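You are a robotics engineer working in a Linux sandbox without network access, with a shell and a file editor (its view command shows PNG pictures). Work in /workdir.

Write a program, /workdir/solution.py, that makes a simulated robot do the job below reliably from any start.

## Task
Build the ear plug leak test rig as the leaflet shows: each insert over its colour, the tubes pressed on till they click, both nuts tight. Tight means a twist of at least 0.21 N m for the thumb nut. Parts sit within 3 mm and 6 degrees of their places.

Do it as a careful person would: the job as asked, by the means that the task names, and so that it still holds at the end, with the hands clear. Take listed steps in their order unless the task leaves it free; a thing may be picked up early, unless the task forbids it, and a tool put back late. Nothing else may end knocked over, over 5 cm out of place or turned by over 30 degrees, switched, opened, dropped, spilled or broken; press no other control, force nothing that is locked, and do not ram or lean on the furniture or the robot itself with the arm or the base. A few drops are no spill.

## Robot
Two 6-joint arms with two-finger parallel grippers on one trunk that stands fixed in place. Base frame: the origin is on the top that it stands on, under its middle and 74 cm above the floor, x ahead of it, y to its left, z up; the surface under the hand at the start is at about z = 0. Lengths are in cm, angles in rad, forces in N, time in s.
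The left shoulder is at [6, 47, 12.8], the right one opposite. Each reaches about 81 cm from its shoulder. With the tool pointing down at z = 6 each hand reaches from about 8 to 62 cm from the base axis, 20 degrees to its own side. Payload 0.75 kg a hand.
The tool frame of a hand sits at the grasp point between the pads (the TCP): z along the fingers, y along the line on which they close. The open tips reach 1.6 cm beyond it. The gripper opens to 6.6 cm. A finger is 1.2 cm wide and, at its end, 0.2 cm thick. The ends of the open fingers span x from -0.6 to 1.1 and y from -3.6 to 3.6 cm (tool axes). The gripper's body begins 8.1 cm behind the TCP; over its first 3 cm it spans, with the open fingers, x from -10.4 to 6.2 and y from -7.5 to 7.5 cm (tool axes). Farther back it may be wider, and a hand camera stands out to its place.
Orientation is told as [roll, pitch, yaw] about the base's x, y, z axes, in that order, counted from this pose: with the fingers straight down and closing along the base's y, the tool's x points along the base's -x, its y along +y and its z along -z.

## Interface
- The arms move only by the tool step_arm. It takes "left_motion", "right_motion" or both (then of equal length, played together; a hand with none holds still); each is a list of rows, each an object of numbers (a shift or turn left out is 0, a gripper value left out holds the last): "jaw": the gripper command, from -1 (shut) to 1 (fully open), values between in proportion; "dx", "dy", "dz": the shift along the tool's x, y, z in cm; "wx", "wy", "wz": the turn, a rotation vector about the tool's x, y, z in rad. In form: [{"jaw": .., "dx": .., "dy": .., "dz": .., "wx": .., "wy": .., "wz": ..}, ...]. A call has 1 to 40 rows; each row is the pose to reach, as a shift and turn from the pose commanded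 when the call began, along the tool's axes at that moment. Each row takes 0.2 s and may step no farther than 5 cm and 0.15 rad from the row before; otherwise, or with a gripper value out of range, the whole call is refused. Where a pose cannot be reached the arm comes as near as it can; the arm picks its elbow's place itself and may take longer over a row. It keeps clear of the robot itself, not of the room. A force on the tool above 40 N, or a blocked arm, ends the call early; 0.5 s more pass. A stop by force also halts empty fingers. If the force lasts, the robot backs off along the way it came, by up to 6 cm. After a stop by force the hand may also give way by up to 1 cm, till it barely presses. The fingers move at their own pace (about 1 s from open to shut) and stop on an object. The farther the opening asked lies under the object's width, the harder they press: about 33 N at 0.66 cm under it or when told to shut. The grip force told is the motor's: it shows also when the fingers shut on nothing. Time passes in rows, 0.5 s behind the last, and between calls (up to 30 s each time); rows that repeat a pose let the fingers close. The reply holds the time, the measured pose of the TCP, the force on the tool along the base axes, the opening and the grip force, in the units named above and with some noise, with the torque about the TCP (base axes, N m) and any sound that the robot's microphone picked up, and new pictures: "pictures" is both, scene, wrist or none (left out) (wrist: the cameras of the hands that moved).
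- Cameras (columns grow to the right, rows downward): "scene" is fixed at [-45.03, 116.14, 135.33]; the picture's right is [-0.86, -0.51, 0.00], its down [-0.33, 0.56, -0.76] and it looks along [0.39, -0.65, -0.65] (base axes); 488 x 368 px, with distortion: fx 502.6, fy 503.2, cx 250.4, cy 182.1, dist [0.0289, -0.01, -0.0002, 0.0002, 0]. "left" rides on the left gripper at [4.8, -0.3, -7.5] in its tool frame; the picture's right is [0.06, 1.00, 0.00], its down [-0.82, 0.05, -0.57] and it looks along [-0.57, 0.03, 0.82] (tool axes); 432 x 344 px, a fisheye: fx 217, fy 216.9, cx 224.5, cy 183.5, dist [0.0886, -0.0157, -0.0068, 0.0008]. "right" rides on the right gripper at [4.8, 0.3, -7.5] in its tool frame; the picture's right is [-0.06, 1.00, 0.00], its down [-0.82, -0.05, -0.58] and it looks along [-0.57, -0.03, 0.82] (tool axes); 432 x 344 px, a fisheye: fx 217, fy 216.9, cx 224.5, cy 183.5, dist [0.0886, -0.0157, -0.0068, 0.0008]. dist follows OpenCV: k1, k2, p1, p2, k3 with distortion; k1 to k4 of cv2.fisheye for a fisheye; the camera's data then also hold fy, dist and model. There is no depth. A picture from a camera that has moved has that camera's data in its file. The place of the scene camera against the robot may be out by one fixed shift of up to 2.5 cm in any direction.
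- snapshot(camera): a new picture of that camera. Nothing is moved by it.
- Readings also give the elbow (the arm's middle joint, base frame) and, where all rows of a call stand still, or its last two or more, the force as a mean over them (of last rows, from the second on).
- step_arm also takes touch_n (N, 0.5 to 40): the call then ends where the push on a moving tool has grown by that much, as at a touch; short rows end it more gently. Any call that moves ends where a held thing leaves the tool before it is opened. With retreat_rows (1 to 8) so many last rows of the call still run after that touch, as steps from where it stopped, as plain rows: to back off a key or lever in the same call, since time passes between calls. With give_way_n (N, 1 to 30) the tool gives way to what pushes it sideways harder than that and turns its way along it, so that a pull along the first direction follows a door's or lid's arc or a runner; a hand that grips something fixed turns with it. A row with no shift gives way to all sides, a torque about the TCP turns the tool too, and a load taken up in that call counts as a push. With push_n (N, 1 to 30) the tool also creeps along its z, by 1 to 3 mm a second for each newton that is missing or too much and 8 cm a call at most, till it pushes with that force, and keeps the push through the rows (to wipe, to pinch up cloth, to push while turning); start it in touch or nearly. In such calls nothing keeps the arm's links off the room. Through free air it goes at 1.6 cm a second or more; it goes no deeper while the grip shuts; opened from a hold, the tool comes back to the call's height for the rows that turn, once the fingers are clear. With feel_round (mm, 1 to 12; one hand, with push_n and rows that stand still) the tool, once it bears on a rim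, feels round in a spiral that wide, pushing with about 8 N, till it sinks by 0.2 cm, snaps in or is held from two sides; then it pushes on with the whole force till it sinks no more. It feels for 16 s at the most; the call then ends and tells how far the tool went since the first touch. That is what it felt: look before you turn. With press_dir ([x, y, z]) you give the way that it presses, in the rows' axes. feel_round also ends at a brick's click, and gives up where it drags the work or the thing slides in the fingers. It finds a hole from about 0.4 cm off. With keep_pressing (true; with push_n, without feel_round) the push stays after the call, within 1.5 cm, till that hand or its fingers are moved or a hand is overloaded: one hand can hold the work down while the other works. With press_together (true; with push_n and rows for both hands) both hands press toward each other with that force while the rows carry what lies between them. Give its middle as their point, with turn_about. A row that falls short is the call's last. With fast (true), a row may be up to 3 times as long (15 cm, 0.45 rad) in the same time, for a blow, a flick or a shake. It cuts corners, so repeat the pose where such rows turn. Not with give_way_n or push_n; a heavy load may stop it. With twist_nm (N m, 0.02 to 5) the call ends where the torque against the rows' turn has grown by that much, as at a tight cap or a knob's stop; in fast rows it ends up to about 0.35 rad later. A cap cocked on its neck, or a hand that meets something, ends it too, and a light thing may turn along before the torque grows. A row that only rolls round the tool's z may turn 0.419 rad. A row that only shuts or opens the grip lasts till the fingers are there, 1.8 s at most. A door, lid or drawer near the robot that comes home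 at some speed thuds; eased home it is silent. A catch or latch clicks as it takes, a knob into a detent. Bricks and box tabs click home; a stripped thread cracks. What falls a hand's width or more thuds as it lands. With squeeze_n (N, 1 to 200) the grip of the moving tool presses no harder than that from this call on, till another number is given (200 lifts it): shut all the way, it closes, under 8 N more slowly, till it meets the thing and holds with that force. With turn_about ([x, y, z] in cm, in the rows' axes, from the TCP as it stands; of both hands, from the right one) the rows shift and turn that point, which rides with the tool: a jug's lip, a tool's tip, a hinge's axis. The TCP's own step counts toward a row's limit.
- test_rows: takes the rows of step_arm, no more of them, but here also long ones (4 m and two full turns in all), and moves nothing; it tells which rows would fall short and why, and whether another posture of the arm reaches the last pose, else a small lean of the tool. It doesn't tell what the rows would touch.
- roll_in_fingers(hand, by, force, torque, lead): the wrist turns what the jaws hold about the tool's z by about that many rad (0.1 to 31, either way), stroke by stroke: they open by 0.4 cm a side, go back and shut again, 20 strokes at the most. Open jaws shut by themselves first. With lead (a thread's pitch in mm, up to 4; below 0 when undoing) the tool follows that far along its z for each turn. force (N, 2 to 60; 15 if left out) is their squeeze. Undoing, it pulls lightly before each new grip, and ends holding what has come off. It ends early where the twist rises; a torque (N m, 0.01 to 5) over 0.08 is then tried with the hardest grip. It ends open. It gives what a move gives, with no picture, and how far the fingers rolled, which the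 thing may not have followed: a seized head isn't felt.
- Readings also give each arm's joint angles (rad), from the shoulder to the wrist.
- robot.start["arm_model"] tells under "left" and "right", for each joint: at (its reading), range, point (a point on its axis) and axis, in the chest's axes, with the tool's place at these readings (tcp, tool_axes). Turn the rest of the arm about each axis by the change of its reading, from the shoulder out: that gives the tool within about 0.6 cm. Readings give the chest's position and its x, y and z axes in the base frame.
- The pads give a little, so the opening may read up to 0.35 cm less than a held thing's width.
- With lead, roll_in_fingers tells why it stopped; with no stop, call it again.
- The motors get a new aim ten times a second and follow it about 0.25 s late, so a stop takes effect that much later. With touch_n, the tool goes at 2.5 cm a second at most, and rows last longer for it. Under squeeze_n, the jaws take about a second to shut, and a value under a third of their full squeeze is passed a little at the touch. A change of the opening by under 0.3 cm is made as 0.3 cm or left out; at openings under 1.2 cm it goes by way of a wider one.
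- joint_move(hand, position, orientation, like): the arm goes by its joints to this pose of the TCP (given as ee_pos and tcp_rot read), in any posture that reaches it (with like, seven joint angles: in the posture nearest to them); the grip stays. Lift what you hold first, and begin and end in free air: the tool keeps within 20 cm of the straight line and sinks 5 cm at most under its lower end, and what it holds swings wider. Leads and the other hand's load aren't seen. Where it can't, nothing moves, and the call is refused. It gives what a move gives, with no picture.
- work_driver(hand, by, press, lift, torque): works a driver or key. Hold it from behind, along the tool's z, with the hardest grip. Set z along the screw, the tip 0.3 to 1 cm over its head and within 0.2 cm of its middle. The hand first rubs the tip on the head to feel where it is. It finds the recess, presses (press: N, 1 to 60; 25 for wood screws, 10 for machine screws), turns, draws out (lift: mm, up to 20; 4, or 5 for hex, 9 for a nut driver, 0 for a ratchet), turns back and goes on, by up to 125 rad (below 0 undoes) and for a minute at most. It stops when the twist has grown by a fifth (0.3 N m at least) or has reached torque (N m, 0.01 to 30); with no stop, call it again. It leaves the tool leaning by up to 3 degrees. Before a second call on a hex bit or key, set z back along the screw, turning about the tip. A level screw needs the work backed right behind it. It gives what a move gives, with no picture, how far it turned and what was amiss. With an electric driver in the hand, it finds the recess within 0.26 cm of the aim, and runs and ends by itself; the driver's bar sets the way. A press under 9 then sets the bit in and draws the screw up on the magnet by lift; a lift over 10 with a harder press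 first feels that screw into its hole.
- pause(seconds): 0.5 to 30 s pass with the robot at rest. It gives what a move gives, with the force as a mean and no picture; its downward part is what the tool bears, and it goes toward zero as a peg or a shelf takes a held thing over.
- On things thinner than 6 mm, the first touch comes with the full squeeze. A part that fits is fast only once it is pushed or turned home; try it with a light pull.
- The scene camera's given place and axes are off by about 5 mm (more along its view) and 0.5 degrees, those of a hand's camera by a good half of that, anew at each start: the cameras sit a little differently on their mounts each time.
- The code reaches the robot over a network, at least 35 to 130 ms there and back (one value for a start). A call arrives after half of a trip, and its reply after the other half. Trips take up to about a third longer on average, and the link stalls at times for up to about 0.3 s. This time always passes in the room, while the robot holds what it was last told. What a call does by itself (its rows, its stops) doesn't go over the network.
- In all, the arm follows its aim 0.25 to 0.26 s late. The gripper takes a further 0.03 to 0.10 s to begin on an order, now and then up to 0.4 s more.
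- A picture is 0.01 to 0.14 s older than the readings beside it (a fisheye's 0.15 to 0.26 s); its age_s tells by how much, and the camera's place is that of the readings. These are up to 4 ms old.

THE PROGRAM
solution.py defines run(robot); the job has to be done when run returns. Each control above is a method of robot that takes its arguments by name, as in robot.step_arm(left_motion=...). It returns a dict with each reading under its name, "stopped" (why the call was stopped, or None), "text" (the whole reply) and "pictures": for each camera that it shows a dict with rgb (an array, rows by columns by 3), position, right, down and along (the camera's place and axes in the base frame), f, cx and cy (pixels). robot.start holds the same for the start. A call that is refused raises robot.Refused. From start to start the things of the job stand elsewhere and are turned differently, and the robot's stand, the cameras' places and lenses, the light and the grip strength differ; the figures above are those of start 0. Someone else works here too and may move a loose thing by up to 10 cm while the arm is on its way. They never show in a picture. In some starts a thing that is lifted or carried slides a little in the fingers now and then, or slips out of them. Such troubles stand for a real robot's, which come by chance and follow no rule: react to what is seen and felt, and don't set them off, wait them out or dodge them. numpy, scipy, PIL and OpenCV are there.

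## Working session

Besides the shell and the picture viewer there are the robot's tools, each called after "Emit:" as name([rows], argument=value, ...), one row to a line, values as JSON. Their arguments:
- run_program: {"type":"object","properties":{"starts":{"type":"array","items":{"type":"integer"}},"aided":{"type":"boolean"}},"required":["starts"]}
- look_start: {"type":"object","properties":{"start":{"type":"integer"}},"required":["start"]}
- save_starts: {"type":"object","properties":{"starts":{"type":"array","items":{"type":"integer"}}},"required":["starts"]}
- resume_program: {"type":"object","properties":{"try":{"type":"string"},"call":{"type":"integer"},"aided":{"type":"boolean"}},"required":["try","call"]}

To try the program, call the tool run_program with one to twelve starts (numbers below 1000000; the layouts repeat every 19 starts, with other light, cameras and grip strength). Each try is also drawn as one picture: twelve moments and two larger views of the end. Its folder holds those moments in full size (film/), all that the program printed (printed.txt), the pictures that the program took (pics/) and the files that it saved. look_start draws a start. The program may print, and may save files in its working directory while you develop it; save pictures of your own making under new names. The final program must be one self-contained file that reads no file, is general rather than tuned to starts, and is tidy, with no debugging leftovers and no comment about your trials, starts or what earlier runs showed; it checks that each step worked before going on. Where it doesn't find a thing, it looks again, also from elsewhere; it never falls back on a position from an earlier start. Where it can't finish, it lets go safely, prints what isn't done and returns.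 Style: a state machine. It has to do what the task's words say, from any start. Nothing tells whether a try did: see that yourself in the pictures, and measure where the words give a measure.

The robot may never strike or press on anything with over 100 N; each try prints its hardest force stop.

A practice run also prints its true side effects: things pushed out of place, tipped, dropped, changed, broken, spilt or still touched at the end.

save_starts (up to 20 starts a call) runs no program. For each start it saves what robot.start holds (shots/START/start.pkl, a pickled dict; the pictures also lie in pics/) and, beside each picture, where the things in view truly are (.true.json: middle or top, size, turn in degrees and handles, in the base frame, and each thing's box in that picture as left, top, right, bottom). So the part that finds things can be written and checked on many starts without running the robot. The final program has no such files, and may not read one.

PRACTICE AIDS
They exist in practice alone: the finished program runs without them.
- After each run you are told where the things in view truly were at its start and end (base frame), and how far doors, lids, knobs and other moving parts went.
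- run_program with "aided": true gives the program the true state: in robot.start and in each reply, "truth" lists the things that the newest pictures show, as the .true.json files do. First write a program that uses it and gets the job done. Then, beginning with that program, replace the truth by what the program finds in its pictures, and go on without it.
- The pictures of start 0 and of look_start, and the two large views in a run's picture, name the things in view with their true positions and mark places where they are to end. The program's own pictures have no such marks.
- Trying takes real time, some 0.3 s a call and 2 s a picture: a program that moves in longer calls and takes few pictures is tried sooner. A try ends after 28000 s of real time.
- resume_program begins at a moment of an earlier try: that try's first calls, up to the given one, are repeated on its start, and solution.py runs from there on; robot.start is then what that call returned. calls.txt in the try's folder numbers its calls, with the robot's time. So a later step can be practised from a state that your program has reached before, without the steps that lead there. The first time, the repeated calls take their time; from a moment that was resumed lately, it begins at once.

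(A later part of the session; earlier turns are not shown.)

```bash
cd /workdir; wc -l src/*.py; ls dev; ls runs | tail -8; df -h . | tail -1
```

```text
    97 src/10_geometry.py
   172 src/20_shapes.py
    88 src/30_kinematics.py
   235 src/40_vision.py
   314 src/50_world.py
   212 src/60_motion.py
   264 src/70_planning.py
   685 src/80_builder.py
  2067 total
a1.py
an2.py
an3.py
ba.py
boxcam.py
build.py
cams.pkl
cams2.pkl
cols.py
crop.py
dbg.py
dim.json
e1.py
e2.py
e3.py
e4.py
e5.py
ed.py
fitshape.py
geo.py
grip.py
harness.py
kin0.py
kinfit.py
leaflets.pkl
lib0.py
lib1.py
load.py
m.png
m2.png
mont.py
o1.txt
o2.txt
o_10.png
o_11.png
o_12.png
o_13.png
o_14.png
o_15.png
o_16.png
o_17.png
o_18.png
o_19.png
o_2.png
o_20.png
o_21.png
o_22.png
o_23.png
o_24.png
o_25.png
o_26.png
o_27.png
o_28.png
o_29.png
o_3.png
o_30.png
o_31.png
o_32.png
o_34.png
o_35.png
o_36.png
o_37.png
o_38.png
o_4.png
o_5.png
o_6.png
o_7.png
o_8.png
ortho.py
p1.py
p2.py
p3.py
p4.py
q.py
q2.py
q3.py
q4.py
q5.py
q6.py
q7.py
q8.py
q9.py
replay.py
room.py
s0.png
sag.py
sag2.py
scenes0.png
scenes1.png
small.pkl
small2.pkl
src_bak1
st.py
t1.py
t10.py
t11.py
t12.py
t2.py
t3.py
t4.py
t5.py
t6.py
t7.py
t8.py
t9.py
truthcams.py
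wide.py
x1.py
x2.py
x3.py
x4.py
x5.py
x6.py
x7.py
x8.py
047_start59
047_start61
047_start62
048_start58
049_start58
050_start63
050_start66
050_start72
/dev/vda        252G   11G   71G  13% /
```

```bash
cd /workdir; cat src/80_builder.py
```

```text
# ------------------------------------------------------------------------------------ the job

@dataclass(eq=False)
class Step:
    """One part's way into the rig."""
    kind: str
    tone: str
    seat: np.ndarray  # its pose on the base
    ledges: tuple     # the heights above that at which it may catch on a rim
    torque: float = 0  # for a nut that is on its post already: how tight it is to be made, in N m

    def __str__(self):
        name = f"{self.tone} insert" if self.kind == "insert" else self.kind
        return f"{'tighten' if self.torque else 'fit'} the {name} at x = {self.seat[0, 3]:.1f}"


# Torques as the wrist reads them, with 0.03 N m of its own friction: the aim for a nut, and the least that will do.
TIGHT, JUST_TIGHT = 0.31, 0.26
STEPS = [Step("tray", "grey", shift(z=BASE_TOP), (0.6,))]
STEPS += [Step("deck", "grey", shift(z=5.6), (POST_TOP - 5.6, THREAD_END - 5.6))]
STEPS += [Step("insert", colour, shift(x=x, z=5.6), (1.0,)) for colour, x in LABELS.items()]
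STEPS += [Step("tube", "grey", shift(x=x, z=8.0), (0.9,)) for x in LABELS.values()]
STEPS += [Step("bar", "grey", shift(z=15.8), (POST_TOP - 15.8, THREAD_END - 15.8))]
STEPS += [Step("nut", "brass", shift(x=x, z=NUT_START), (POST_TOP - NUT_START,)) for x in POSTS]
STEPS += [Step("nut", "brass", shift(x=x, z=NUT_END), (), torque) for x, torque in zip(POSTS[::-1] * 2, (0.11, TIGHT, TIGHT))]
PLATES = ("deck", "bar")
FEET = {kind: np.array([[-x, 0, 0], [x, 0, 0]]) for kind, x in (("tray", 7.8), ("deck", POSTS[1]), ("bar", POSTS[1]))}
PECKS = np.vstack([np.zeros((2, 3)), ring(0.09, 5), np.zeros(3), ring(0.19, 8)])[:, :2]
# Tool poses of the left arm from which its camera sees the table: position, yaw, pitch.
SURVEY = [((36, 32, 27), 0.0, -0.15), ((18, 28, 27), -0.2, -0.3), ((17, 9, 27), -0.5, -0.15), ((22, 7, 27), 0.1, 0.35),
          ((31, 9, 27), -0.3, 0.0), ((31, 13, 26), -1.5, 0.3), ((39, 17, 27), -2.2, 0.2), ((44, 20, 28), -0.7, 0.1)]
PARKING = ((30, 44, 28), 0.0, 0.0)
SEARCH_TARGETS = np.array([(x, y, 0) for x in (4, 22, 40) for y in (-36, -12, 12, 36)])
STROKE = 5.0       # of the wrist, on a nut
POST_REACH = 50.0  # from a shoulder: how far out an upright hand works on a nut with ease
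TOWS = np.vstack([np.zeros(3)] + [ring(radius, 16) for radius in (1.2, 2.4, 3.6)])
MAX_SETBACKS = 10  # for one step


def mirrored(arm, position, yaw, pitch):
    return pointing_down(np.multiply(position, (1, arm.side, 1)), yaw * arm.side, pitch)


class Builder:
    """The state machine. Each state is a method that gives the next state."""

    def __init__(self, robot):
        self.link = Link(robot)
        self.arms = [Arm(name, self.link) for name in ("left", "right")]
        self.arm = self.arms[0]                   # the arm at work; the other one is parked
        self.world = World(self.arms)
        self.todo, self.setbacks = list(STEPS), 0
        self.chosen = []                          # the arms and grips that this step has tried
        self.space = Space([])
        self.table_colour = self.view = None
        self.part = self.pick = self.drop = None  # the part at hand, and where it is taken and left
        self.spot = None                          # its place on the table, if it goes there first
        self.grip = self.pinch = None             # the tool in the held part's frame: last seen, and as taken
        self.grip_seen, self.grip_tries = False, 0
        self.aside = np.zeros(2)                  # from the seat as reckoned to the seat as last seen
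        self.placed = False                       # the part is on the rig, but its step is not finished

    def run(self):
        state = self.survey
        while state:
            try:
                state = state()
            except Setback as setback:
                state = self.after(setback)
        print("Not done: " + "; ".join(map(str, self.todo)) if self.todo else "The rig is built.")

    def after(self, setback):
        print(f"Setback{f' ({self.step})' if self.todo else ''}: {setback}")
        self.setbacks += 1
        if self.setbacks <= MAX_SETBACKS:
            return self.recover
        return {1: self.give_up, 2: self.give_up, 3: self.set_down_here}.get(self.setbacks - MAX_SETBACKS)

    @property
    def step(self):
        return self.todo[0]

    def load(self):
        return None if self.grip is None else apply(inv(self.grip), self.part.shape.skin)

    def holding(self):
        return abs(self.arm.opening - WIDTH[self.part.kind] + 0.15) < 0.45

    def place(self):
        return shift(*self.aside) @ self.world.base.pose @ self.step.seat if self.spot is None else self.spot

    def goal(self):
        """The tool's pose with the part in its next place."""
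        return self.place() @ self.drop.symmetry @ self.grip

    # -- moving

    def travel(self, goal):
        self.arm.glide(self.space.route(self.arm, self.arm.joints, goal, self.arm.opening, self.load()))

    def park(self):
        goal = self.arm.joints_for(mirrored(self.arm, *PARKING))
        if abs(self.arm.joints - goal).max() > 0.15:
            self.travel(goal)

    def engage(self, arm):
        if arm is not self.arm:
            self.park()
            self.arm = arm

    def withdraw(self):
        """Straight up into free air."""
        arm = self.arm
        arm.anchor()
        height = self.space.headroom(arm, arm.opening, self.load())
        if height:
            arm.straight(shift(z=height) @ arm.tool(arm.joints), 0.4)

    # -- looking

    def take_view(self):
        self.view = View(self.arm, self.arm.rest(5, picture=True))
        if self.table_colour is not None:
            self.view.classify(self.table_colour)
        return self.view

    def look(self):
        """Takes a picture, measures what the hand holds and checks the table. Gives the things it showed."""
        view, world = self.take_view(), self.world
        if self.grip is not None:
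            self.measure_grip(view)
        shown = world.update(view)
        if world.base in shown:
            self.aside = ((world.base_as_seen(view) - world.base.pose) @ self.step.seat)[:2, 3]
        return shown

    def look_at(self, target, rank, lowest=22.0):
        """Looks at a point from the easiest side, or from another one for a higher rank."""
        arms = self.arms if self.grip is None else [self.arm]
        options = [(cost + (arm is not self.arm), arm, joints) for arm in arms
                   for cost, joints in self.space.lookouts(arm, target, self.load(), lowest)]
        if not options:
            return []
        _, arm, joints = sorted(options, key=lambda option: option[0])[2 * rank % len(options)]
        self.engage(arm)
        self.travel(joints)
        if self.grip is None:
            arm.set_opening(FULL_OPENING, 4)
        return self.look()

    def measure_grip(self, view):
        """Fits the held part as it was pinched, or farther afield where that shows clearly better: it may slide."""
        to_camera, held = inv(view.arm.mount()), inv(self.pinch)
        centred = shift(held[0, 3], 0, held[2, 3]) @ turn(y=np.arctan2(held[0, 2], held[2, 2]))
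        blockers = [(body.shape, inv(view.camera()) @ body.pose) for body in self.world.bodies]

        def fit_near(swing, slack, doubt):
            guess = shift(z=1.0) @ turn(y=swing) @ shift(z=-1.0) @ centred
            return Fitter(view.between_fingers(), self.part.shape, self.part.tone, to_camera @ guess,
                          to_camera @ shift(z=1.0), (0.01, slack, 0.01, doubt, 0.05, doubt), blockers).run()

        fit = fit_near(0, 0.01 if self.part.kind == "nut" else 0.02, 0.05)
        for enough, swings, doubt in ((0.85, [0], 0.3), (0.6, spread(-0.8, 0.8, 0.2), 0.7)):
            if fit.matched < enough or not fit.plausible():
                other = max((fit_near(swing, 0.1, doubt) for swing in swings), key=Fit.merit)
                if other.beats(fit):
                    fit, self.pinch = other, inv(view.arm.mount() @ other.pose)
        self.grip_seen = fit.plausible()
        if self.grip_seen:
            self.grip = inv(view.arm.mount() @ fit.pose)
        view.loads = [(self.part.shape, to_camera @ inv(self.grip))]

    def insist_on_grip(self):
        if not (self.grip_seen and self.holding()):
            raise Setback("the part does not show in the hand")

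    def vantage(self, near):
        """Joints close to the pose from which the camera sees much of the base past the load."""
        arm, options = self.arm, []
        for radius, lift in itertools.product((0, 5, 10, 15), (0, 4)):
            for offset in ring(radius, 8 if radius else 1):
                joints = arm.joints_for(shift(*offset + (0, 0, lift)) @ near)
                if joints is not None and self.space.clearance(arm, joints, arm.opening, self.load()) >= FREE_AIR:
                    fitter = self.world.fitter(self.view, self.world.base, camera=arm.tool(joints) @ arm.mount())
                    options.append((min(len(fitter.edges(fitter.guess).points), 220) - 4 * (radius + lift), joints))
        return max(options, key=lambda option: option[0], default=(0, self.drop.top))[1]

    # -- states: finding things

    def survey(self):
        """Sweeps both cameras over the table; from other angles after a setback."""
        views, veer = [], 0.35 * np.sin(2 * self.setbacks)
        for arm in self.arms:
            x, y, _ = arm.tool(arm.joints)[:3, 3]
            if abs(y) < 20:
                arm.glide(arm.path([pointing_down((x - 2, y + 3 * arm.side, 26))]))
            arm.glide(arm.path([mirrored(arm, *PARKING)]), jaw=1)
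        for self.arm in self.arms:
            for position, yaw, pitch in SURVEY:
                self.arm.glide(self.arm.path([mirrored(self.arm, position, yaw + veer, pitch)]))
                views.append(self.take_view())
            self.arm.glide(self.arm.path([mirrored(self.arm, *PARKING)]))
        self.table_colour = np.median(np.vstack([view.colour[:140][view.clear[:140]][::7] for view in views]), axis=0)
        for view in views:
            view.classify(self.table_colour)
        self.world.find_base(views)
        if self.world.base is None:
            raise Setback("the base is nowhere to be seen")
        self.world.resight(views)
        self.world.detect(views, self.world.unfound)
        for arm in self.arms:
            arm.mount_doubt = 8
        for view in views:
            view.clear = view.clear_of_fingers()
        self.world.resight(views)
        return self.plan

    def missing(self):
        """The parts that are not found, the one that is needed now first."""
        parts = [item for item in self.world.unfound if item[0] in WIDTH]
        return sorted(parts, key=lambda item: item != (self.step.kind, self.step.tone))

    def search(self):
        """Looks for a missing part: where it was last, from several sides, and then all over the table."""
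        world, wanted, views = self.world, self.missing()[0], [self.view]
        self.space = Space(world.bodies)
        last = world.last_seen.get(wanted, world.base.centre) * (1, 1, 0)
        targets = [(last, rank + self.setbacks) for rank in range(3)]
        targets += [(target, 0) for target in sorted(SEARCH_TARGETS, key=lambda target: norm(target - last))]
        for target, rank in targets:
            self.look_at(target, rank)
            views.append(self.view)
            for self.part in world.detect(views[-3:], [wanted], fallen=True):
                return self.inspect
        raise Setback(f"the {wanted[1]} {wanted[0]} is nowhere to be seen")

    def inspect(self):
        """Looks closely at a part that has been found again, from three sides, to tell how it lies."""
        part, views, self.space = self.part, [], Space(self.world.bodies)
        self.world.bodies.remove(part)
        self.world.lose(part)
        for rank in range(3):
            self.look_at(part.centre, rank, lowest=16.0 if part.kind in TIPPED else 22.0)
            views.append(self.view)
        if not self.world.recognise(views, Body(part.kind, part.tone, part.pose, fallen=True)):
            raise Setback("the part does not show from close by")
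        return self.plan

    def find_rig(self):
        """Looks for the base from several sides, with the part in the hand."""
        for rank in range(5):
            self.world.refind_base(self.view)
            self.space = Space(self.world.bodies)
            if self.world.base in self.look_at(self.world.base.centre, rank):
                return self.arrive
        raise Setback("the base is nowhere to be seen")

    # -- states: bringing a part to its place

    def step_for(self, part):
        return next(step for step in self.todo if (step.kind, step.tone) == (part.kind, part.tone))

    def space_without(self, part, steps=()):
        """The room round a part, once these steps are done."""
        to_come = [Body(step.kind, step.tone, self.world.base.pose @ step.seat) for step in steps]
        return Space([body for body in self.world.bodies if body is not part] + to_come)

    def picks(self, space, part):
        return space.stations(self.arms, part.kind, part.pose, LIFT, GRIPS[part.kind])

    def drops(self, space, step, grips=None):
        place = self.world.base.pose @ step.seat
        return space.stations(self.arms, step.kind, place, step.ledges[0] + 1.0, grips or GRIPS[step.kind])

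    def plan(self):
        """Decides what is to be done next for the step at hand."""
        if not self.todo:
            return self.finish
        if self.step.torque:
            return self.tighten
        if self.placed:
            return self.check
        if self.grip is not None:
            return self.reroute
        if self.missing() and (self.setbacks < 2 or not self.world.loose(self.step.kind, self.step.tone)):
            return self.search
        return self.look_ahead if self.step.kind in ("deck", "tube", "bar") and self.setbacks < 2 else self.choose

    def look_ahead(self):
        """Moves a part that is needed later to a free spot, if the growing rig would put it out of reach."""
        for part in self.world.bodies:
            if part.kind in WIDTH and part.seat is None and norm((part.centre - self.world.base.centre)[:2]) < 25:
                step = self.step_for(part)
                later = self.space_without(part, self.todo[:self.todo.index(step)])
                if step is not self.step and not later.reaches(self.arms, part):
                    self.part, self.space = part, self.space_without(part)
                    if len(self.chosen) < 4 and (picks := self.picks(self.space, part)):
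                        self.pick, self.drop, self.spot = later.relay(part.kind, picks, self.drops(later, step))
                        return self.approach
        return self.choose

    def choose(self):
        """Chooses a part, an arm and a grip; and a spot on the way, if no one grip serves both ends."""
        plans = []
        for part in self.world.loose(self.step.kind, self.step.tone):
< truncated lines 306-346 >
..._for(self.part.kind)
        arm.straight(shift(z=self.pick.height) @ tool, 1.0, jaw=jaw_for(opening))
        for height in (3.0, 1.0, 0.35, 0.0):
            arm.straight(shift(z=height) @ tool, 0.5)
        arm.set_opening(0, 8)
        if not self.holding():
            arm.set_opening(opening)
            self.world.lose(self.part)
            raise Setback("the fingers did not close on the part")
        self.world.remove(self.part)
        self.grip = self.pinch = inv(self.part.pose @ self.pick.symmetry) @ arm.tool(arm.joints)
        self.grip_tries, self.link.clicked = 0, False
        aside = self.space.way_out(apply(self.part.pose, self.part.shape.skin))
        if aside.any():
            arm.straight(shift(*aside[:2], 0.4) @ tool, 0.3)
        arm.straight(shift(*aside[:2], self.pick.height) @ tool, 1.0)
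        self.look()
        self.insist_on_grip()
        return self.carry

    def carry(self):
        if self.spot is None:
            self.travel(self.vantage(self.arm.tool(self.drop.top)))
            if self.world.base not in self.look():
                return self.find_rig
        return self.arrive

    def arrive(self):
        arm = self.arm
        for arrived in (False, True):
            slid = untwist(inv(self.drop.grip) @ self.grip)
            if norm(slid[:3]) > 0.12 or norm(slid[3:]) > 0.8 or norm((arm.tool(self.drop.top) - self.goal())[:2, 3]) > 1.5:
                raise Setback("the part has slid in the fingers, or its place has moved")
            if not arrived:
                joints = arm.joints_for(shift(z=self.drop.height) @ self.goal(), margin=0)
                self.travel(self.drop.top if joints is None else joints)
                self.look()
        return self.seat

    def misses(self, offset=(0, 0)):
        """From where each foot of the held part is to stand to where it is."""
        feet = apply(inv(self.grip), FEET.get(self.part.kind, np.zeros((1, 3))))
        return apply(self.arm.tool(self.arm.joints), feet) - apply(shift(*offset) @ self.goal(), feet)

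    def height(self):
        return self.misses()[:, 2].mean()

    def move_to(self, height, step=0.2, **options):
        self.arm.straight(shift(z=height) @ self.goal(), step, **options)

    def hover(self, height, offset=(0, 0)):
        for _ in range(6):
            self.arm.nudge(shift(*offset, height) @ self.goal())
            if norm((self.misses(offset) - (0, 0, height)) * (1, 1, 0.4)).max() < 0.05:
                break

    def peck(self, ledge, attempt):
        """Comes straight down on a rim from just above it; a little to the side on later attempts."""
        offset = PECKS[attempt]
        self.hover(ledge + 0.2, offset)
        for depth in (-0.05, 0.1, 0.3, 0.45)[:3 if self.part.kind in PLATES else 4]:
            self.arm.nudge(shift(*offset, ledge - depth) @ self.goal(), learn=depth < 0.2)

    def tip_in(self, ledge, attempt):
        """Dips one side of a plate's holes past the step on the posts, slides up to them and levels it."""
        side, along, place = (-1) ** attempt, (0, 0.06, -0.06)[attempt // 2 % 3], self.place()
        for roll, across, depth in ((0.035, -0.08, -0.2), (0.035, -0.08, 0.15), (0.03, 0.12, 0.25), (0, 0.05, 0.35)):
            pose = place @ shift(along, side * across, ledge - depth) @ turn(x=side * roll) @ inv(place) @ self.goal()
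            self.arm.straight(pose, 0.1 if across < 0 else 0.03, learn=depth < 0)

    def feel_past(self, ledge, way):
        """Lowers the part past a rim that may catch it."""
        self.move_to(ledge + 0.6, 0.6)
        for attempt in range(len(PECKS)):
            way(ledge, attempt)
            self.look()
            self.insist_on_grip()
            if self.misses()[:, 2].max() < ledge - (0.11 if self.part.kind in PLATES else 0.22):
                return
        raise Setback("the part does not go in")

    def lower(self):
        """Takes the part down to its place or the table; a plate that tilts and jams is measured and levelled."""
        for _ in range(3):
            for height in spread(0, max(self.height(), 0.01), 1.0)[-2::-1]:
                self.move_to(max(height, 0.05), learn=height > 0)
                if self.height() > height + 0.4:
                    break
            else:
                return
            if self.spot is not None:
                return
            self.look()
            self.move_to(self.height() + 0.3)
        raise Setback("the part is blocked")

    def seat(self):
        if self.spot is None:
            self.insist_on_grip()
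            for ledge, way in zip(self.step.ledges, (self.peck, self.tip_in)):
                self.feel_past(ledge, way)
        self.lower()
        return self.tow if self.spot is None and self.step.kind == "deck" else self.release

    def overreach(self, base_pose):
        posts = apply(base_pose, FEET["deck"])[:, :2]
        return max(min(norm(arm.root()[:2, 3] - post) for arm in self.arms) - POST_REACH for post in posts)

    def tow(self):
        """Slides the rig a little by its deck, if an upright hand could not reach over both posts otherwise."""
        world, base = self.world, self.world.base
        others = Space([body for body in world.bodies if body is not base and body.seat is None])
        for way in sorted(TOWS, key=lambda way: 3 * max(self.overreach(shift(*way) @ base.pose), 0) + norm(way)):
            if not way.any():
                break
            swept = apply(base.pose, base.shape.skin) + np.outer((0.3, 0.6, 1), way)[:, None]
            if others.gap(swept).min() > 0.5 and others.station(self.arm, "deck", shift(*way) @ self.place(), self.grip,
                                                                self.drop.symmetry, self.drop.height):
                world.forget(base)
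                world.move_rig(shift(*way) @ base.pose)
                self.move_to(0.05, 0.15, learn=False)
                break
        return self.release

    def note_left(self):
        """The part is out of the hand, and taken to be in its next place."""
        part = self.part
        part.pose, part.fallen, self.grip = self.place() @ self.drop.symmetry, False, None
        self.placed = self.spot is None
        part.seat = self.step.seat @ self.drop.symmetry if self.placed else None
        self.world.bodies.append(part)

    def release(self):
        goal = self.goal()
        self.arm.let_go(WIDTH[self.part.kind])
        self.note_left()
        self.arm.straight(shift(z=self.drop.height) @ goal, 0.8)
        self.arm.set_opening(open_for(self.part.kind), 2)
        self.look()
        return self.plan

    def fit_part(self):
        """The pose of the part on the rig in the newest picture, or None: as reckoned, unless another shows better."""
        fit = self.world.fitter(self.view, self.part, 0.1).run()
        if fit.matched < 0.85:
            other = self.world.fitter(self.view, self.part, 0.7, 0.07).run()
            fit = other if other.beats(fit) else fit
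        return self.view.camera() @ fit.pose if fit.plausible() else None

    def check(self):
        """Looks whether the part stands in its place; from other sides too before it is taken up again."""
        part, self.space, elsewhere = self.part, Space(self.world.bodies), None
        for rank in range(5):
            if rank:
                self.look_at(part.centre, rank - 1)
            pose = self.fit_part()
            if pose is not None and part.is_near(pose):
                return {"tube": self.press, "nut": self.run_down}.get(part.kind, self.advance)
            elsewhere = elsewhere if pose is None else pose
        part.seat, self.placed = None, False
        if elsewhere is None:
            self.world.lose(part)
        else:
            part.pose, part.fallen = elsewhere, True
        raise Setback("the part is not in its place")

    def advance(self):
        if self.todo.pop(0).kind in PLATES:
            self.world.join(self.part)
        self.placed, self.setbacks, self.chosen = False, 0, []
        return self.plan

    # -- states: making parts fast

    def take_station(self, grips, rise):
        """Brings the better arm over the part that stands on the rig."""
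        stations = self.space_without(self.part).stations(self.arms, self.part.kind, self.part.pose, rise, grips).values()
        if not stations:
            raise Setback("no arm reaches the part on the rig")
        self.pick = min(stations, key=lambda station: station.cost + 0.3 * (station.arm is not self.arm))
        self.engage(self.pick.arm)
        self.travel(self.pick.top)

    def sight_part(self):
        """Looks at the part on the rig; gives the way from its middle as reckoned to its middle as seen."""
        self.look()
        pose = self.fit_part()
        return np.zeros(3) if pose is None else apply(pose, self.part.shape.skin.mean(0)) - self.part.centre

    def press(self):
        """Sets both fingertips on the tube's rim and pushes, harder and harder, till it clicks."""
        if self.link.clicked:
            return self.advance
        self.take_station(ON_RIM, 3.0)
        arm, tool = self.arm, shift(*self.sight_part()[:2]) @ self.pick.tool(self.part.pose)
        arm.set_opening(2.55)
        arm.straight(shift(z=1.0) @ tool, 0.5)
        for height in (0.5, 0.3, 0.3):
            arm.nudge(shift(z=height) @ tool)
        force = 0
        while force < 60 and not self.link.clicked and arm.tool(arm.joints)[2, 3] > tool[2, 3] - 0.8:
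            arm.push(tool, force, force := force + 3)
        while force > 0:
            arm.push(tool, force, force := max(force - 6, 0))
        arm.nudge(shift(z=0.3) @ arm.tool(arm.joints))
        arm.straight(shift(z=self.pick.height) @ tool, 0.8)
        if not self.link.clicked:
            raise Setback("the tube does not click")
        self.part.seat = shift(z=-0.2) @ self.part.seat
        return self.advance

    def sink_nut(self, way):
        self.part.seat = shift(z=-way) @ self.part.seat
        self.world.move_rig(self.world.base.pose)

    def regrip_nut(self, squeeze):
        """Opens, winds the wrist back, centres and shuts on the nut; tells how much higher than reckoned it shows."""
        arm = self.arm
        arm.set_opening(open_for("nut"), 3)
        arm.spin(-arm.spun - STROKE / 2, 0.4)
        aside = self.sight_part()
        middle, tool = self.part.pose[:3, 3] + (*aside[:2], self.pick.grip[2, 3]), arm.tool(arm.joints)
        tool = pointing_down(middle, np.arctan2(-tool[1, 0], -tool[0, 0]))
        if norm(middle - arm.tool(arm.joints)[:3, 3]) > 0.5:
            arm.straight(tool, 0.3)
        for _ in range(5):
            if norm((middle - arm.tool(arm.joints)[:3, 3]) * (1, 1, 0.5)) > 0.05:
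                arm.nudge(tool)
        arm.aim = arm.joints
        arm.set_opening(0, 6, squeeze)
        if not self.holding():
            self.leave_nut()
            raise Setback("the fingers did not close on the nut")
        return aside[2]

    def turn_nut(self, angle, speed):
        self.sink_nut(LEAD * angle)
        self.arm.spin(angle, speed)

    def leave_nut(self):
        self.arm.let_go(WIDTH["nut"])
        self.withdraw()

    def run_down(self):
        """Spins the nut down to just above the bar: one nut that pressed on it alone would tip it."""
        self.take_station(ON_NUT, 1.5)
        lags = [0, 0]
        for _ in range(16):
            left = (self.part.seat[2, 3] - NUT_END - 0.04) / LEAD
            if left < 1:
                self.leave_nut()
                return self.advance
            lags.append(self.regrip_nut(12))
            if min(lags[-3:]) > 0.25:
                self.sink_nut(-0.2)
                lags.append(0)
            self.turn_nut(min(left, STROKE), 0.3)
        self.leave_nut()
        raise Setback("the nut does not go down its thread")

    def tighten(self):
        """Turns the nut on in small steps till two readings in a row show the torque; regrips where the pads slip."""
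        seated = [body for body in self.world.bodies if body.kind == "nut" and body.seat is not None]
        self.part = min(seated, key=lambda body: norm((body.seat - self.step.seat)[:3, 3]))
        self.take_station(ON_NUT, 1.5)
        arm, wanted = self.arm, self.step.torque
        for _ in range(4):
            self.regrip_nut(200)
            torques, start = [0, 0], arm.tool(arm.joints)[:3, 3]
            while arm.spun < STROKE / 2:
                self.turn_nut(0.07 if torques[-1] < 0.2 else 0.04, 0.04)
                torques.append(arm.torque)
                if min(torques[-2:]) > wanted:
                    self.leave_nut()
                    return self.advance
                if arm.opening < 2.68 or norm(arm.tool(arm.joints)[:3, 3] - start) > 0.35:
                    wanted = min(wanted, max(wanted - 0.025, JUST_TIGHT))
                    break
        self.leave_nut()
        raise Setback("the nut does not get tight")

    # -- states: trouble and the end

    def get_clear(self):
        """Notes it if the hand has lost its part, and takes the hand into free air."""
        arm = self.arm
        arm.anchor()
        if self.grip is not None and arm.opening < 1.2:
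            if self.spot is None and norm(self.misses()[:, :2]).max() < 0.4:
                self.note_left()
            else:
                self.part.pose, self.grip = arm.tool(arm.joints) @ inv(self.grip), None
                self.world.lose(self.part)
        if self.grip is None and arm.squeezing:
            arm.let_go(WIDTH[self.part.kind])
        self.withdraw()

    def recover(self):
        """Gets the hand clear and takes stock."""
        if self.world.base is None:
            return self.survey
        self.get_clear()
        if self.grip is None:
            self.arm.set_opening(FULL_OPENING)
        self.look()
        return self.plan

    def give_up(self):
        """Sets down on the table what the hand still holds."""
        self.get_clear()
        if self.grip is not None:
            self.space = Space(self.world.bodies)
            self.choose_spot({})
            self.travel(self.drop.top)
            self.lower()
            self.release()
        return self.finish

    def set_down_here(self):
        """The last resort: sinks straight down till the part bears on something, and lets go."""
        arm = self.arm
        arm.anchor()
        if self.grip is not None:
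            tool = arm.tool(arm.joints)
            points = apply(tool, self.load())
            depth = next(depth for depth in np.arange(0, 60, 0.1)
                         if points[:, 2].min() < depth or self.space.gap(points - (0, 0, depth)).min() < 0)
            self.grip = None
            try:
                arm.straight(shift(z=-depth) @ tool, 0.3)
            finally:
                arm.let_go(WIDTH[self.part.kind])
            self.withdraw()

    def finish(self):
        self.park()


def run(robot):
    Builder(robot).run()
```

```bash
cd /workdir; sed -n 300,350p src/80_builder.py; echo ------; cat src/50_world.py
```

```text
        return self.choose

    def choose(self):
        """Chooses a part, an arm and a grip; and a spot on the way, if no one grip serves both ends."""
        plans = []
        for part in self.world.loose(self.step.kind, self.step.tone):
            space = self.space_without(part)
            picks, drops = self.picks(space, part), self.drops(space, self.step)
            for key in picks:
                picks[key].cost += 2 * self.chosen.count(key) * (self.setbacks > 1)
            plans.append((space.direct(picks, drops), part, space, picks, drops))
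        (_, self.pick, self.drop), self.part, self.space, picks, drops = min(plans, key=lambda plan: (plan[0][0], not plan[3]))
        self.spot = None
        if not picks or not drops or len(self.chosen) > 2 * MAX_SETBACKS:
            raise Setback("no grip brings the part to its place")
        if self.pick is None:
            self.pick, self.drop, self.spot = self.space.relay(self.step.kind, picks, drops)
        return self.approach

    def reroute(self):
        """Finds a way on for the part as it now sits in the hand: to the rig, or to the table for a fresh grip."""
        self.space, self.spot, step = Space(self.world.bodies), None, self.step_for(self.part)
        self.grip_tries += 1
        self.drop = self.drops(self.space, step, [(0, self.grip)]).get((self.arm, id(self.grip)))
        if self.drop is None or step is not self.step or not (self.grip_seen and self.holding()) or self.grip_tries > 3:
            self.choose_spot(self.drops(self.space, step))
        return self.carry

    def choose_spot(self, drops):
        held = {(self.arm, id(self.grip)): Station(self.arm, self.grip, np.eye(4), 0, self.arm.joints, 0)}
        _, self.drop, self.spot = self.space.relay(self.part.kind, held, drops)

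    def approach(self):
        self.chosen.append((self.pick.arm, id(self.pick.grip)))
        self.engage(self.pick.arm)
        before = self.part.pose
        self.travel(self.pick.top)
        self.arm.set_opening(FULL_OPENING, 3)
        shown = self.look()
        if self.part in self.world.bodies and self.part not in shown:
            self.world.lose(self.part)
        if self.part not in shown or norm(untwist(inv(before) @ self.part.pose)[3:]) > 0.6:
            raise Setback("the part is not where it was")
        return self.grasp

    def grasp(self):
        arm, tool, opening = self.arm, self.pick.tool(self.part.pose), open_for(self.part.kind)
        arm.straight(shift(z=self.pick.height) @ tool, 1.0, jaw=jaw_for(opening))
        for height in (3.0, 1.0, 0.35, 0.0):
            arm.straight(shift(z=height) @ tool, 0.5)
        arm.set_opening(0, 8)
------
# ------------------------------------------------------------------------------------- world

@dataclass(eq=False)
class Body:
    kind: str
    tone: str
    pose: np.ndarray
    seat: np.ndarray = None  # its pose on the base, once it is part of the rig
    fallen: bool = False     # it may lie on something else
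    sightings: list = field(default_factory=list)  # (arm, joints, mount, fit) since it last moved

    def __post_init__(self):
        self.shape = SHAPES[self.kind]

    @property
    def centre(self):
        return apply(self.pose, self.shape.skin.mean(0))

    def freedom(self):
        """How far it may be from its reckoned pose: turns about the x, y and z of the table, and shifts along them."""
        lean = 1.0 if self.fallen and self.kind not in TIPPED else 1e-5
        return lean, lean, 1.0, 30, 30, 30 if self.fallen else 1e-5

    def evidence(self):
        return sum(fit.count * (fit.matched - 0.25) for *_, fit in self.sightings)

    def is_near(self, pose):
        """Whether the pose lies within 3 mm and 6 degrees of this one."""
        swing = untwist(inv(self.pose) @ pose)[:3 if self.shape.boxes else 2]
        return norm(apply(pose, self.shape.skin.mean(0)) - self.centre) < 0.3 and norm(swing) < 0.1


# How each thing lies on the table: its pose from the middle of its footprint, and that footprint.
LYING_TUBE = shift(x=-4.0, z=1.55) @ turn(y=np.pi / 2)
LEANING_LEAFLET = shift(y=-4.0) @ turn(x=1.222)
RESTING = {"leaflet": (LEANING_LEAFLET, 42.0, 8.0), "deck": (np.eye(4), 22.4, 5.0), "bar": (np.eye(4), 22.4, 4.0),
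           "tray": (np.eye(4), 15.6, 4.4), "tube": (LYING_TUBE, 8.0, 3.2), "insert": (np.eye(4), 3.4, 3.4),
           "nut": (np.eye(4), 2.6, 2.6)}
TIPPED = {"insert": (53, 90, 122.5), "nut": (90, 180)}  # the other tilts at which a part comes to rest, in degrees
INVENTORY = [(kind, "grey") for kind in ("leaflet", "deck", "bar", "tray", "tube", "tube", "tube")]
INVENTORY += [("insert", colour) for colour in LABELS] + [("nut", "brass")] * 2
CELL = 0.4
GRID = np.stack(np.meshgrid(np.arange(-16, 68, CELL), np.arange(-64, 64, CELL), [1.0]), -1)[:, :, 0]


def resting_poses(kind):
    """For each way in which a thing can lie, the usual one first: the poses about the origin that differ."""
    rest, length, width = RESTING[kind]
    ways = [[turn(z=yaw) @ rest for yaw in np.arange(1 if length == width else 8) * np.pi / 8]]
    for tilt in TIPPED.get(kind, ()):
        skin = apply(turn(y=np.radians(tilt)), SHAPES[kind].skin)
        rest = shift(-skin[:, 0].mean(), 0, -skin[:, 2].min()) @ turn(y=np.radians(tilt))
        ways.append([turn(z=yaw) @ rest for yaw in np.arange(1 if tilt == 180 else 8) * np.pi / 4])
    return ways


class TopView:
    """Several views merged into a plan of the table, to find things by their footprints."""

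    def __init__(self, views, tall):
        cells = GRID.reshape(-1, 3)
        self.votes = {name: np.zeros(len(cells)) for name in [*TONES, "dark", "all"]}
        for view in views:
            camera = view.camera()
            local = apply(inv(camera), cells)
            pixels = view.project(local)
            seen = (local[:, 2] > 0) & view.pick(view.clear, pixels) & (norm(local) < 2.2 * camera[2, 3])
            for body in tall:
                eye = apply(inv(body.pose), camera[:3, 3])
                seen[seen] = ~body.shape.hides(eye, apply(inv(body.pose), cells[seen]), grow=0.5)
            weight = seen * (camera[2, 3] / norm(local)) ** 4
            tones = view.pick(view.tones, pixels)
            for name, index in TONE_INDEX.items():
                self.votes[name] += weight * (tones == index)
            self.votes["dark"] += weight * (tones == TONE_INDEX["grey"]) * (view.pick(view.colour, pixels)[:, 2] < -0.3)
            self.votes["all"] += weight
        self.known = self.votes["all"] > 0

    def erase(self, body):
        self.known &= body.shape.distance(apply(inv(body.pose), GRID.reshape(-1, 3))) > 0.8

    def candidates(self, kind, tone, count):
        """The likeliest resting poses of a thing, best first."""
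        rest, length, width = RESTING[kind]
        votes = {"bar": self.votes["dark"], "deck": self.votes["grey"] - self.votes["dark"]}.get(kind, self.votes[tone])
        share = (self.known * votes / (self.votes["all"] + 1e-9)).reshape(GRID.shape[:2]).astype(np.float32)
        known = self.known.reshape(share.shape).astype(np.float32)
        reach = int((np.hypot(length, width) / 2 + 2.5) / CELL)
        x, y = np.meshgrid(*[CELL * np.arange(-reach, reach + 1)] * 2)
        yaws = [0.0] if length == width else np.arange(-np.pi, 0, 2.0 / max(length, 15))
        best, best_yaw = np.zeros(share.shape), np.zeros(share.shape)
        for yaw in yaws:
            along, across = x * np.cos(yaw) + y * np.sin(yaw), y * np.cos(yaw) - x * np.sin(yaw)
            outside = np.maximum(abs(along) - length / 2, abs(across) - width / 2)
            border = (outside > 0.3) & (outside < 1.8) & ((across < 0) | (kind != "leaflet"))
            inner, outer = ((zone / zone.sum()).astype(np.float32) for zone in (outside < 0, border))
            blur = [cv2.filter2D(layer, -1, zone, borderType=cv2.BORDER_CONSTANT)
                    for layer, zone in ((share, inner), (known, inner), (share, outer), (known, outer))]
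            score = blur[0] / np.maximum(blur[1], 0.75) - blur[2] / np.maximum(blur[3], 0.5)
            best_yaw[score > best] = yaw
            best = np.maximum(best, score)
        for _ in range(count):
            cell = np.unravel_index(best.argmax(), best.shape)
            if best[cell] < 0.4:
                return
            yield shift(*GRID[cell][:2]) @ turn(z=best_yaw[cell]) @ rest
            best[norm(GRID - GRID[cell]) < 0.3 * length + 2] = 0


class World:
    """Where the things are, and the calibration of both arms, from all the pictures so far."""

    def __init__(self, arms):
        self.arms = arms
        self.base = None
        self.bodies = []   # the base and every part that is not in a hand
        self.retired = []  # things as they lay before they moved: these still calibrate
        self.unfound = list(INVENTORY)
        self.last_seen = {}

    def loose(self, kind, tone):
        return [body for body in self.bodies if (body.kind, body.tone) == (kind, tone) and body.seat is None]

    def fitter(self, view, body, doubt=0.4, tilt=0.015, camera=None):
        """The fitter for a standing thing near its known pose."""
        to_camera = inv(view.camera() if camera is None else camera)
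        blockers = [(other.shape, to_camera @ other.pose) for other in self.bodies if other is not body] + view.loads
        yaw = min(1.5 * doubt / np.ptp(body.shape.skin, axis=0).max(), 0.3)
        axes = to_camera @ shift(*body.centre[:2], body.pose[2, 3])
        sigma = (tilt, tilt, yaw, doubt, doubt, min(doubt, 0.3 + 10 * tilt))
        return Fitter(view, body.shape, body.tone, to_camera @ body.pose, axes, sigma, blockers)

    def note(self, view, body, fit):
        body.sightings.append((view.arm, view.joints, view.mount, fit))

    def forget(self, body):
        """The thing has moved or may have: its earlier sightings no longer place it."""
        if body.sightings:
            self.retired.append(copy.copy(body))
        body.sightings = []

    def solve(self, rounds=2):
        """Gauss-Newton over the calibration and the poses of all things seen on the table."""
        things = [body for body in self.bodies + self.retired if body.sightings]
        slot = {arm: 18 * k + np.arange(18) for k, arm in enumerate(self.arms)}
        size = 18 * len(self.arms)
        for _ in range(rounds):
            hessian = np.diag(np.hstack([CALIBRATION_SIGMA] * len(self.arms) + [body.freedom() for body in things]) ** -2)
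            gradient = hessian @ np.r_[np.concatenate([arm.errors for arm in self.arms]), np.zeros(6 * len(things))]
            for k, body in enumerate(things):
                to_body, sliding = adjoint(inv(body.pose)), adjoint(shift(*body.centre))
                for arm, joints, mount, fit in body.sightings:
                    camera, by_errors = arm.camera(joints, mount)
                    miss = untwist(inv(fit.pose) @ inv(camera) @ body.pose) - fit.target
                    jacobian = to_body @ np.hstack([-by_errors, sliding])
                    weighted = jacobian.T @ fit.information / (1 + miss @ fit.information @ miss / 16)
                    index = np.r_[slot[arm], size + 6 * k + np.arange(6)]
                    hessian[np.ix_(index, index)] += weighted @ jacobian
                    gradient[index] += weighted @ miss
            step = -np.linalg.solve(hessian, gradient)
            for arm in self.arms:
                arm.errors = arm.errors + step[slot[arm]]
            for body, move in zip(things, step[size:].reshape(-1, 6)):
                body.pose = shift(*body.centre) @ twist(move) @ shift(*-body.centre) @ body.pose
        self.move_rig(self.base.pose)

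    def move_rig(self, pose):
        self.base.pose = pose
        for body in self.bodies:
            if body.seat is not None:
                body.pose = self.base.pose @ body.seat

    @staticmethod
    def bases_from_labels(view):
        """The poses of the base that pairs of blue and green patches suggest."""
        camera = view.camera()
        cells = GRID.reshape(-1, 3) + (0, 0, BASE_TOP - 1.0)
        local = apply(inv(camera), cells)
        pixels = view.project(local)
        tones = np.where(view.pick(view.clear, pixels) & (norm(local) < 55), view.pick(view.tones, pixels), 0)
        spots = []
        for colour in ("blue", "green"):
            patches = (tones == TONE_INDEX[colour]).reshape(GRID.shape[:2]).astype(np.uint8)
            _, _, stats, middles = cv2.connectedComponentsWithStats(cv2.dilate(patches, np.ones((3, 3))))
            spots.append(GRID[0, 0, :2] + CELL * middles[1:][stats[1:, cv2.CC_STAT_AREA] > 25])
        return [shift(*(blue + green) / 2) @ turn(z=np.arctan2(*(green - blue)[::-1])) @ shift(y=-LABEL_Y)
                for blue, green in itertools.product(*spots) if abs(norm(green - blue) - 10.4) < 1.5]

    def find_base(self, views):
        """Locks on to the base by its labels, which gives the first calibration."""
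        for view in views:
            for pose in self.bases_from_labels(view):
                fit = self.fitter(view, Body("base", "grey", pose), 0.5, 0.04).run(thorough=True)
                if fit.good() and fit.count > 120 and fit.matched > 0.7:
                    if self.base is None:
                        self.base = Body("base", "grey", pose)
                        self.bodies.insert(0, self.base)
                    self.note(view, self.base, fit)
                    self.solve(4)
                    break

    def join(self, plate):
        """A plate on the posts has no play, so its edges count as the base's from now on."""
        self.bodies.remove(plate)
        self.base.shape = self.base.shape.topped_with(plate.shape, plate.seat[2, 3])

    def refind_base(self, view):
        """Moves the rig to another place, if the view shows it there clearly better."""
        known, unmoved = self.base.pose, self.fitter(view, self.base).run()
        for pose in [known] + self.bases_from_labels(view):
            self.move_rig(pose)
            fit = self.fitter(view, self.base, 1.0).run(thorough=True)
            if fit.sure() and fit.beats(unmoved):
                self.forget(self.base)
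                self.note(view, self.base, fit)
                self.solve(4)
                return
        self.move_rig(known)

    def sight(self, views, body, doubt, tilt=0.015):
        """Notes the thing in each view that shows it well; tells in how many it should have shown."""
        chances = 0
        for view in sorted(views, key=lambda view: norm(view.camera()[:3, 3] - body.centre)):
            camera = view.camera()
            local = apply(inv(camera), body.centre)
            if norm(local) < 2.2 * camera[2, 3] and (body.kind in ("base", "leaflet") or
                                                     view.pick(view.clear, view.project(local))):
                fit = self.fitter(view, body, doubt, tilt).run()
                chances += fit.count >= 20
                if fit.good():
                    self.note(view, body, fit)
        return chances

    def recognise(self, views, guess):
        """Adds a thing near the guess if the views bear it out, and gives it. A fallen one may lie any way up."""
        trials, doubt, tilt = [guess], 2.0 if guess.kind == "leaflet" else 0.7, 0.015
        if guess.fallen and guess.kind in TIPPED:
            trials = [Body(guess.kind, guess.tone, shift(*guess.centre[:2]) @ pose, fallen=True)
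                      for way in resting_poses(guess.kind) for pose in way]
        elif guess.fallen:
            doubt, tilt = 1.2, 0.08
        chances = {body: self.sight(views, body, doubt, tilt) for body in trials}
        body = max(trials, key=Body.evidence)
        if not any(fit.whole for *_, fit in body.sightings) or len(body.sightings) < 0.4 * chances[body]:
            return None
        self.unfound.remove((body.kind, body.tone))
        self.bodies.append(body)
        self.solve(3)
        return body

    def detect(self, views, wanted, fallen=False):
        """Adds those of the wanted things that the views show, and gives them."""
        plan = TopView(views, [body for body in self.bodies if body.kind in ("base", "leaflet") or body.seat is not None])
        for body in self.bodies:
            plan.erase(body)
        found = []
        for (kind, tone), count in Counter(wanted).items():
            for pose in plan.candidates(kind, tone, count + 3):
                if count and (body := self.recognise(views, Body(kind, tone, pose, fallen=fallen))):
                    plan.erase(body)
                    found.append(body)
                    count -= 1
        return found

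    def resight(self, views):
        """Fits everything afresh in the views, now that the calibration is better."""
        for body in self.bodies:
            earlier, body.sightings = body.sightings, []
            self.sight(views, body, 0.3)
            body.sightings = body.sightings or earlier
        self.solve(3)

    def update(self, view):
        """Checks the standing things against a new view. Gives those that it showed; drops those that are gone."""
        camera, shown = view.camera(), []
        for body in [body for body in self.bodies if body.seat is None and norm(body.centre - camera[:3, 3]) < 42]:
            fitter = self.fitter(view, body)
            fit = fitter.run()
            if fit.plausible():
                miss = untwist(inv(fit.pose) @ fitter.guess) - fit.target
                moved = miss @ fit.information @ miss > 60
                if moved and not (fit.sure() if body is self.base else fit.good()):
                    continue
                if moved:
                    self.forget(body)
                if fit.good():
                    self.note(view, body, fit)
                if fit.good() or body is not self.base:
                    shown.append(body)
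            elif (body.kind in WIDTH and fitter.share(fitter.guess, "table") > 0.6
                  and norm(body.centre - camera[:3, 3]) < 2 * camera[2, 3]):
                self.lose(body)
        self.solve()
        return shown

    def base_as_seen(self, view):
        """The base's pose as the newest view has it: the calibration leaves a millimetre or so in each posture."""
        fit, to_camera = self.base.sightings[-1][-1], inv(view.camera())
        miss = untwist(inv(fit.pose) @ to_camera @ self.base.pose) - fit.target
        scatter = adjoint(inv(fit.pose)) * ([0.004] * 3 + [0.15] * 3)
        gain = scatter @ scatter.T @ fit.information
        return self.base.pose @ twist(-np.linalg.solve(np.eye(6) + gain, gain @ miss))

    def remove(self, body):
        self.forget(body)
        self.bodies.remove(body)

    def lose(self, body):
        if body in self.bodies:
            self.remove(body)
        self.unfound.append((body.kind, body.tone))
        self.last_seen[body.kind, body.tone] = body.centre
```

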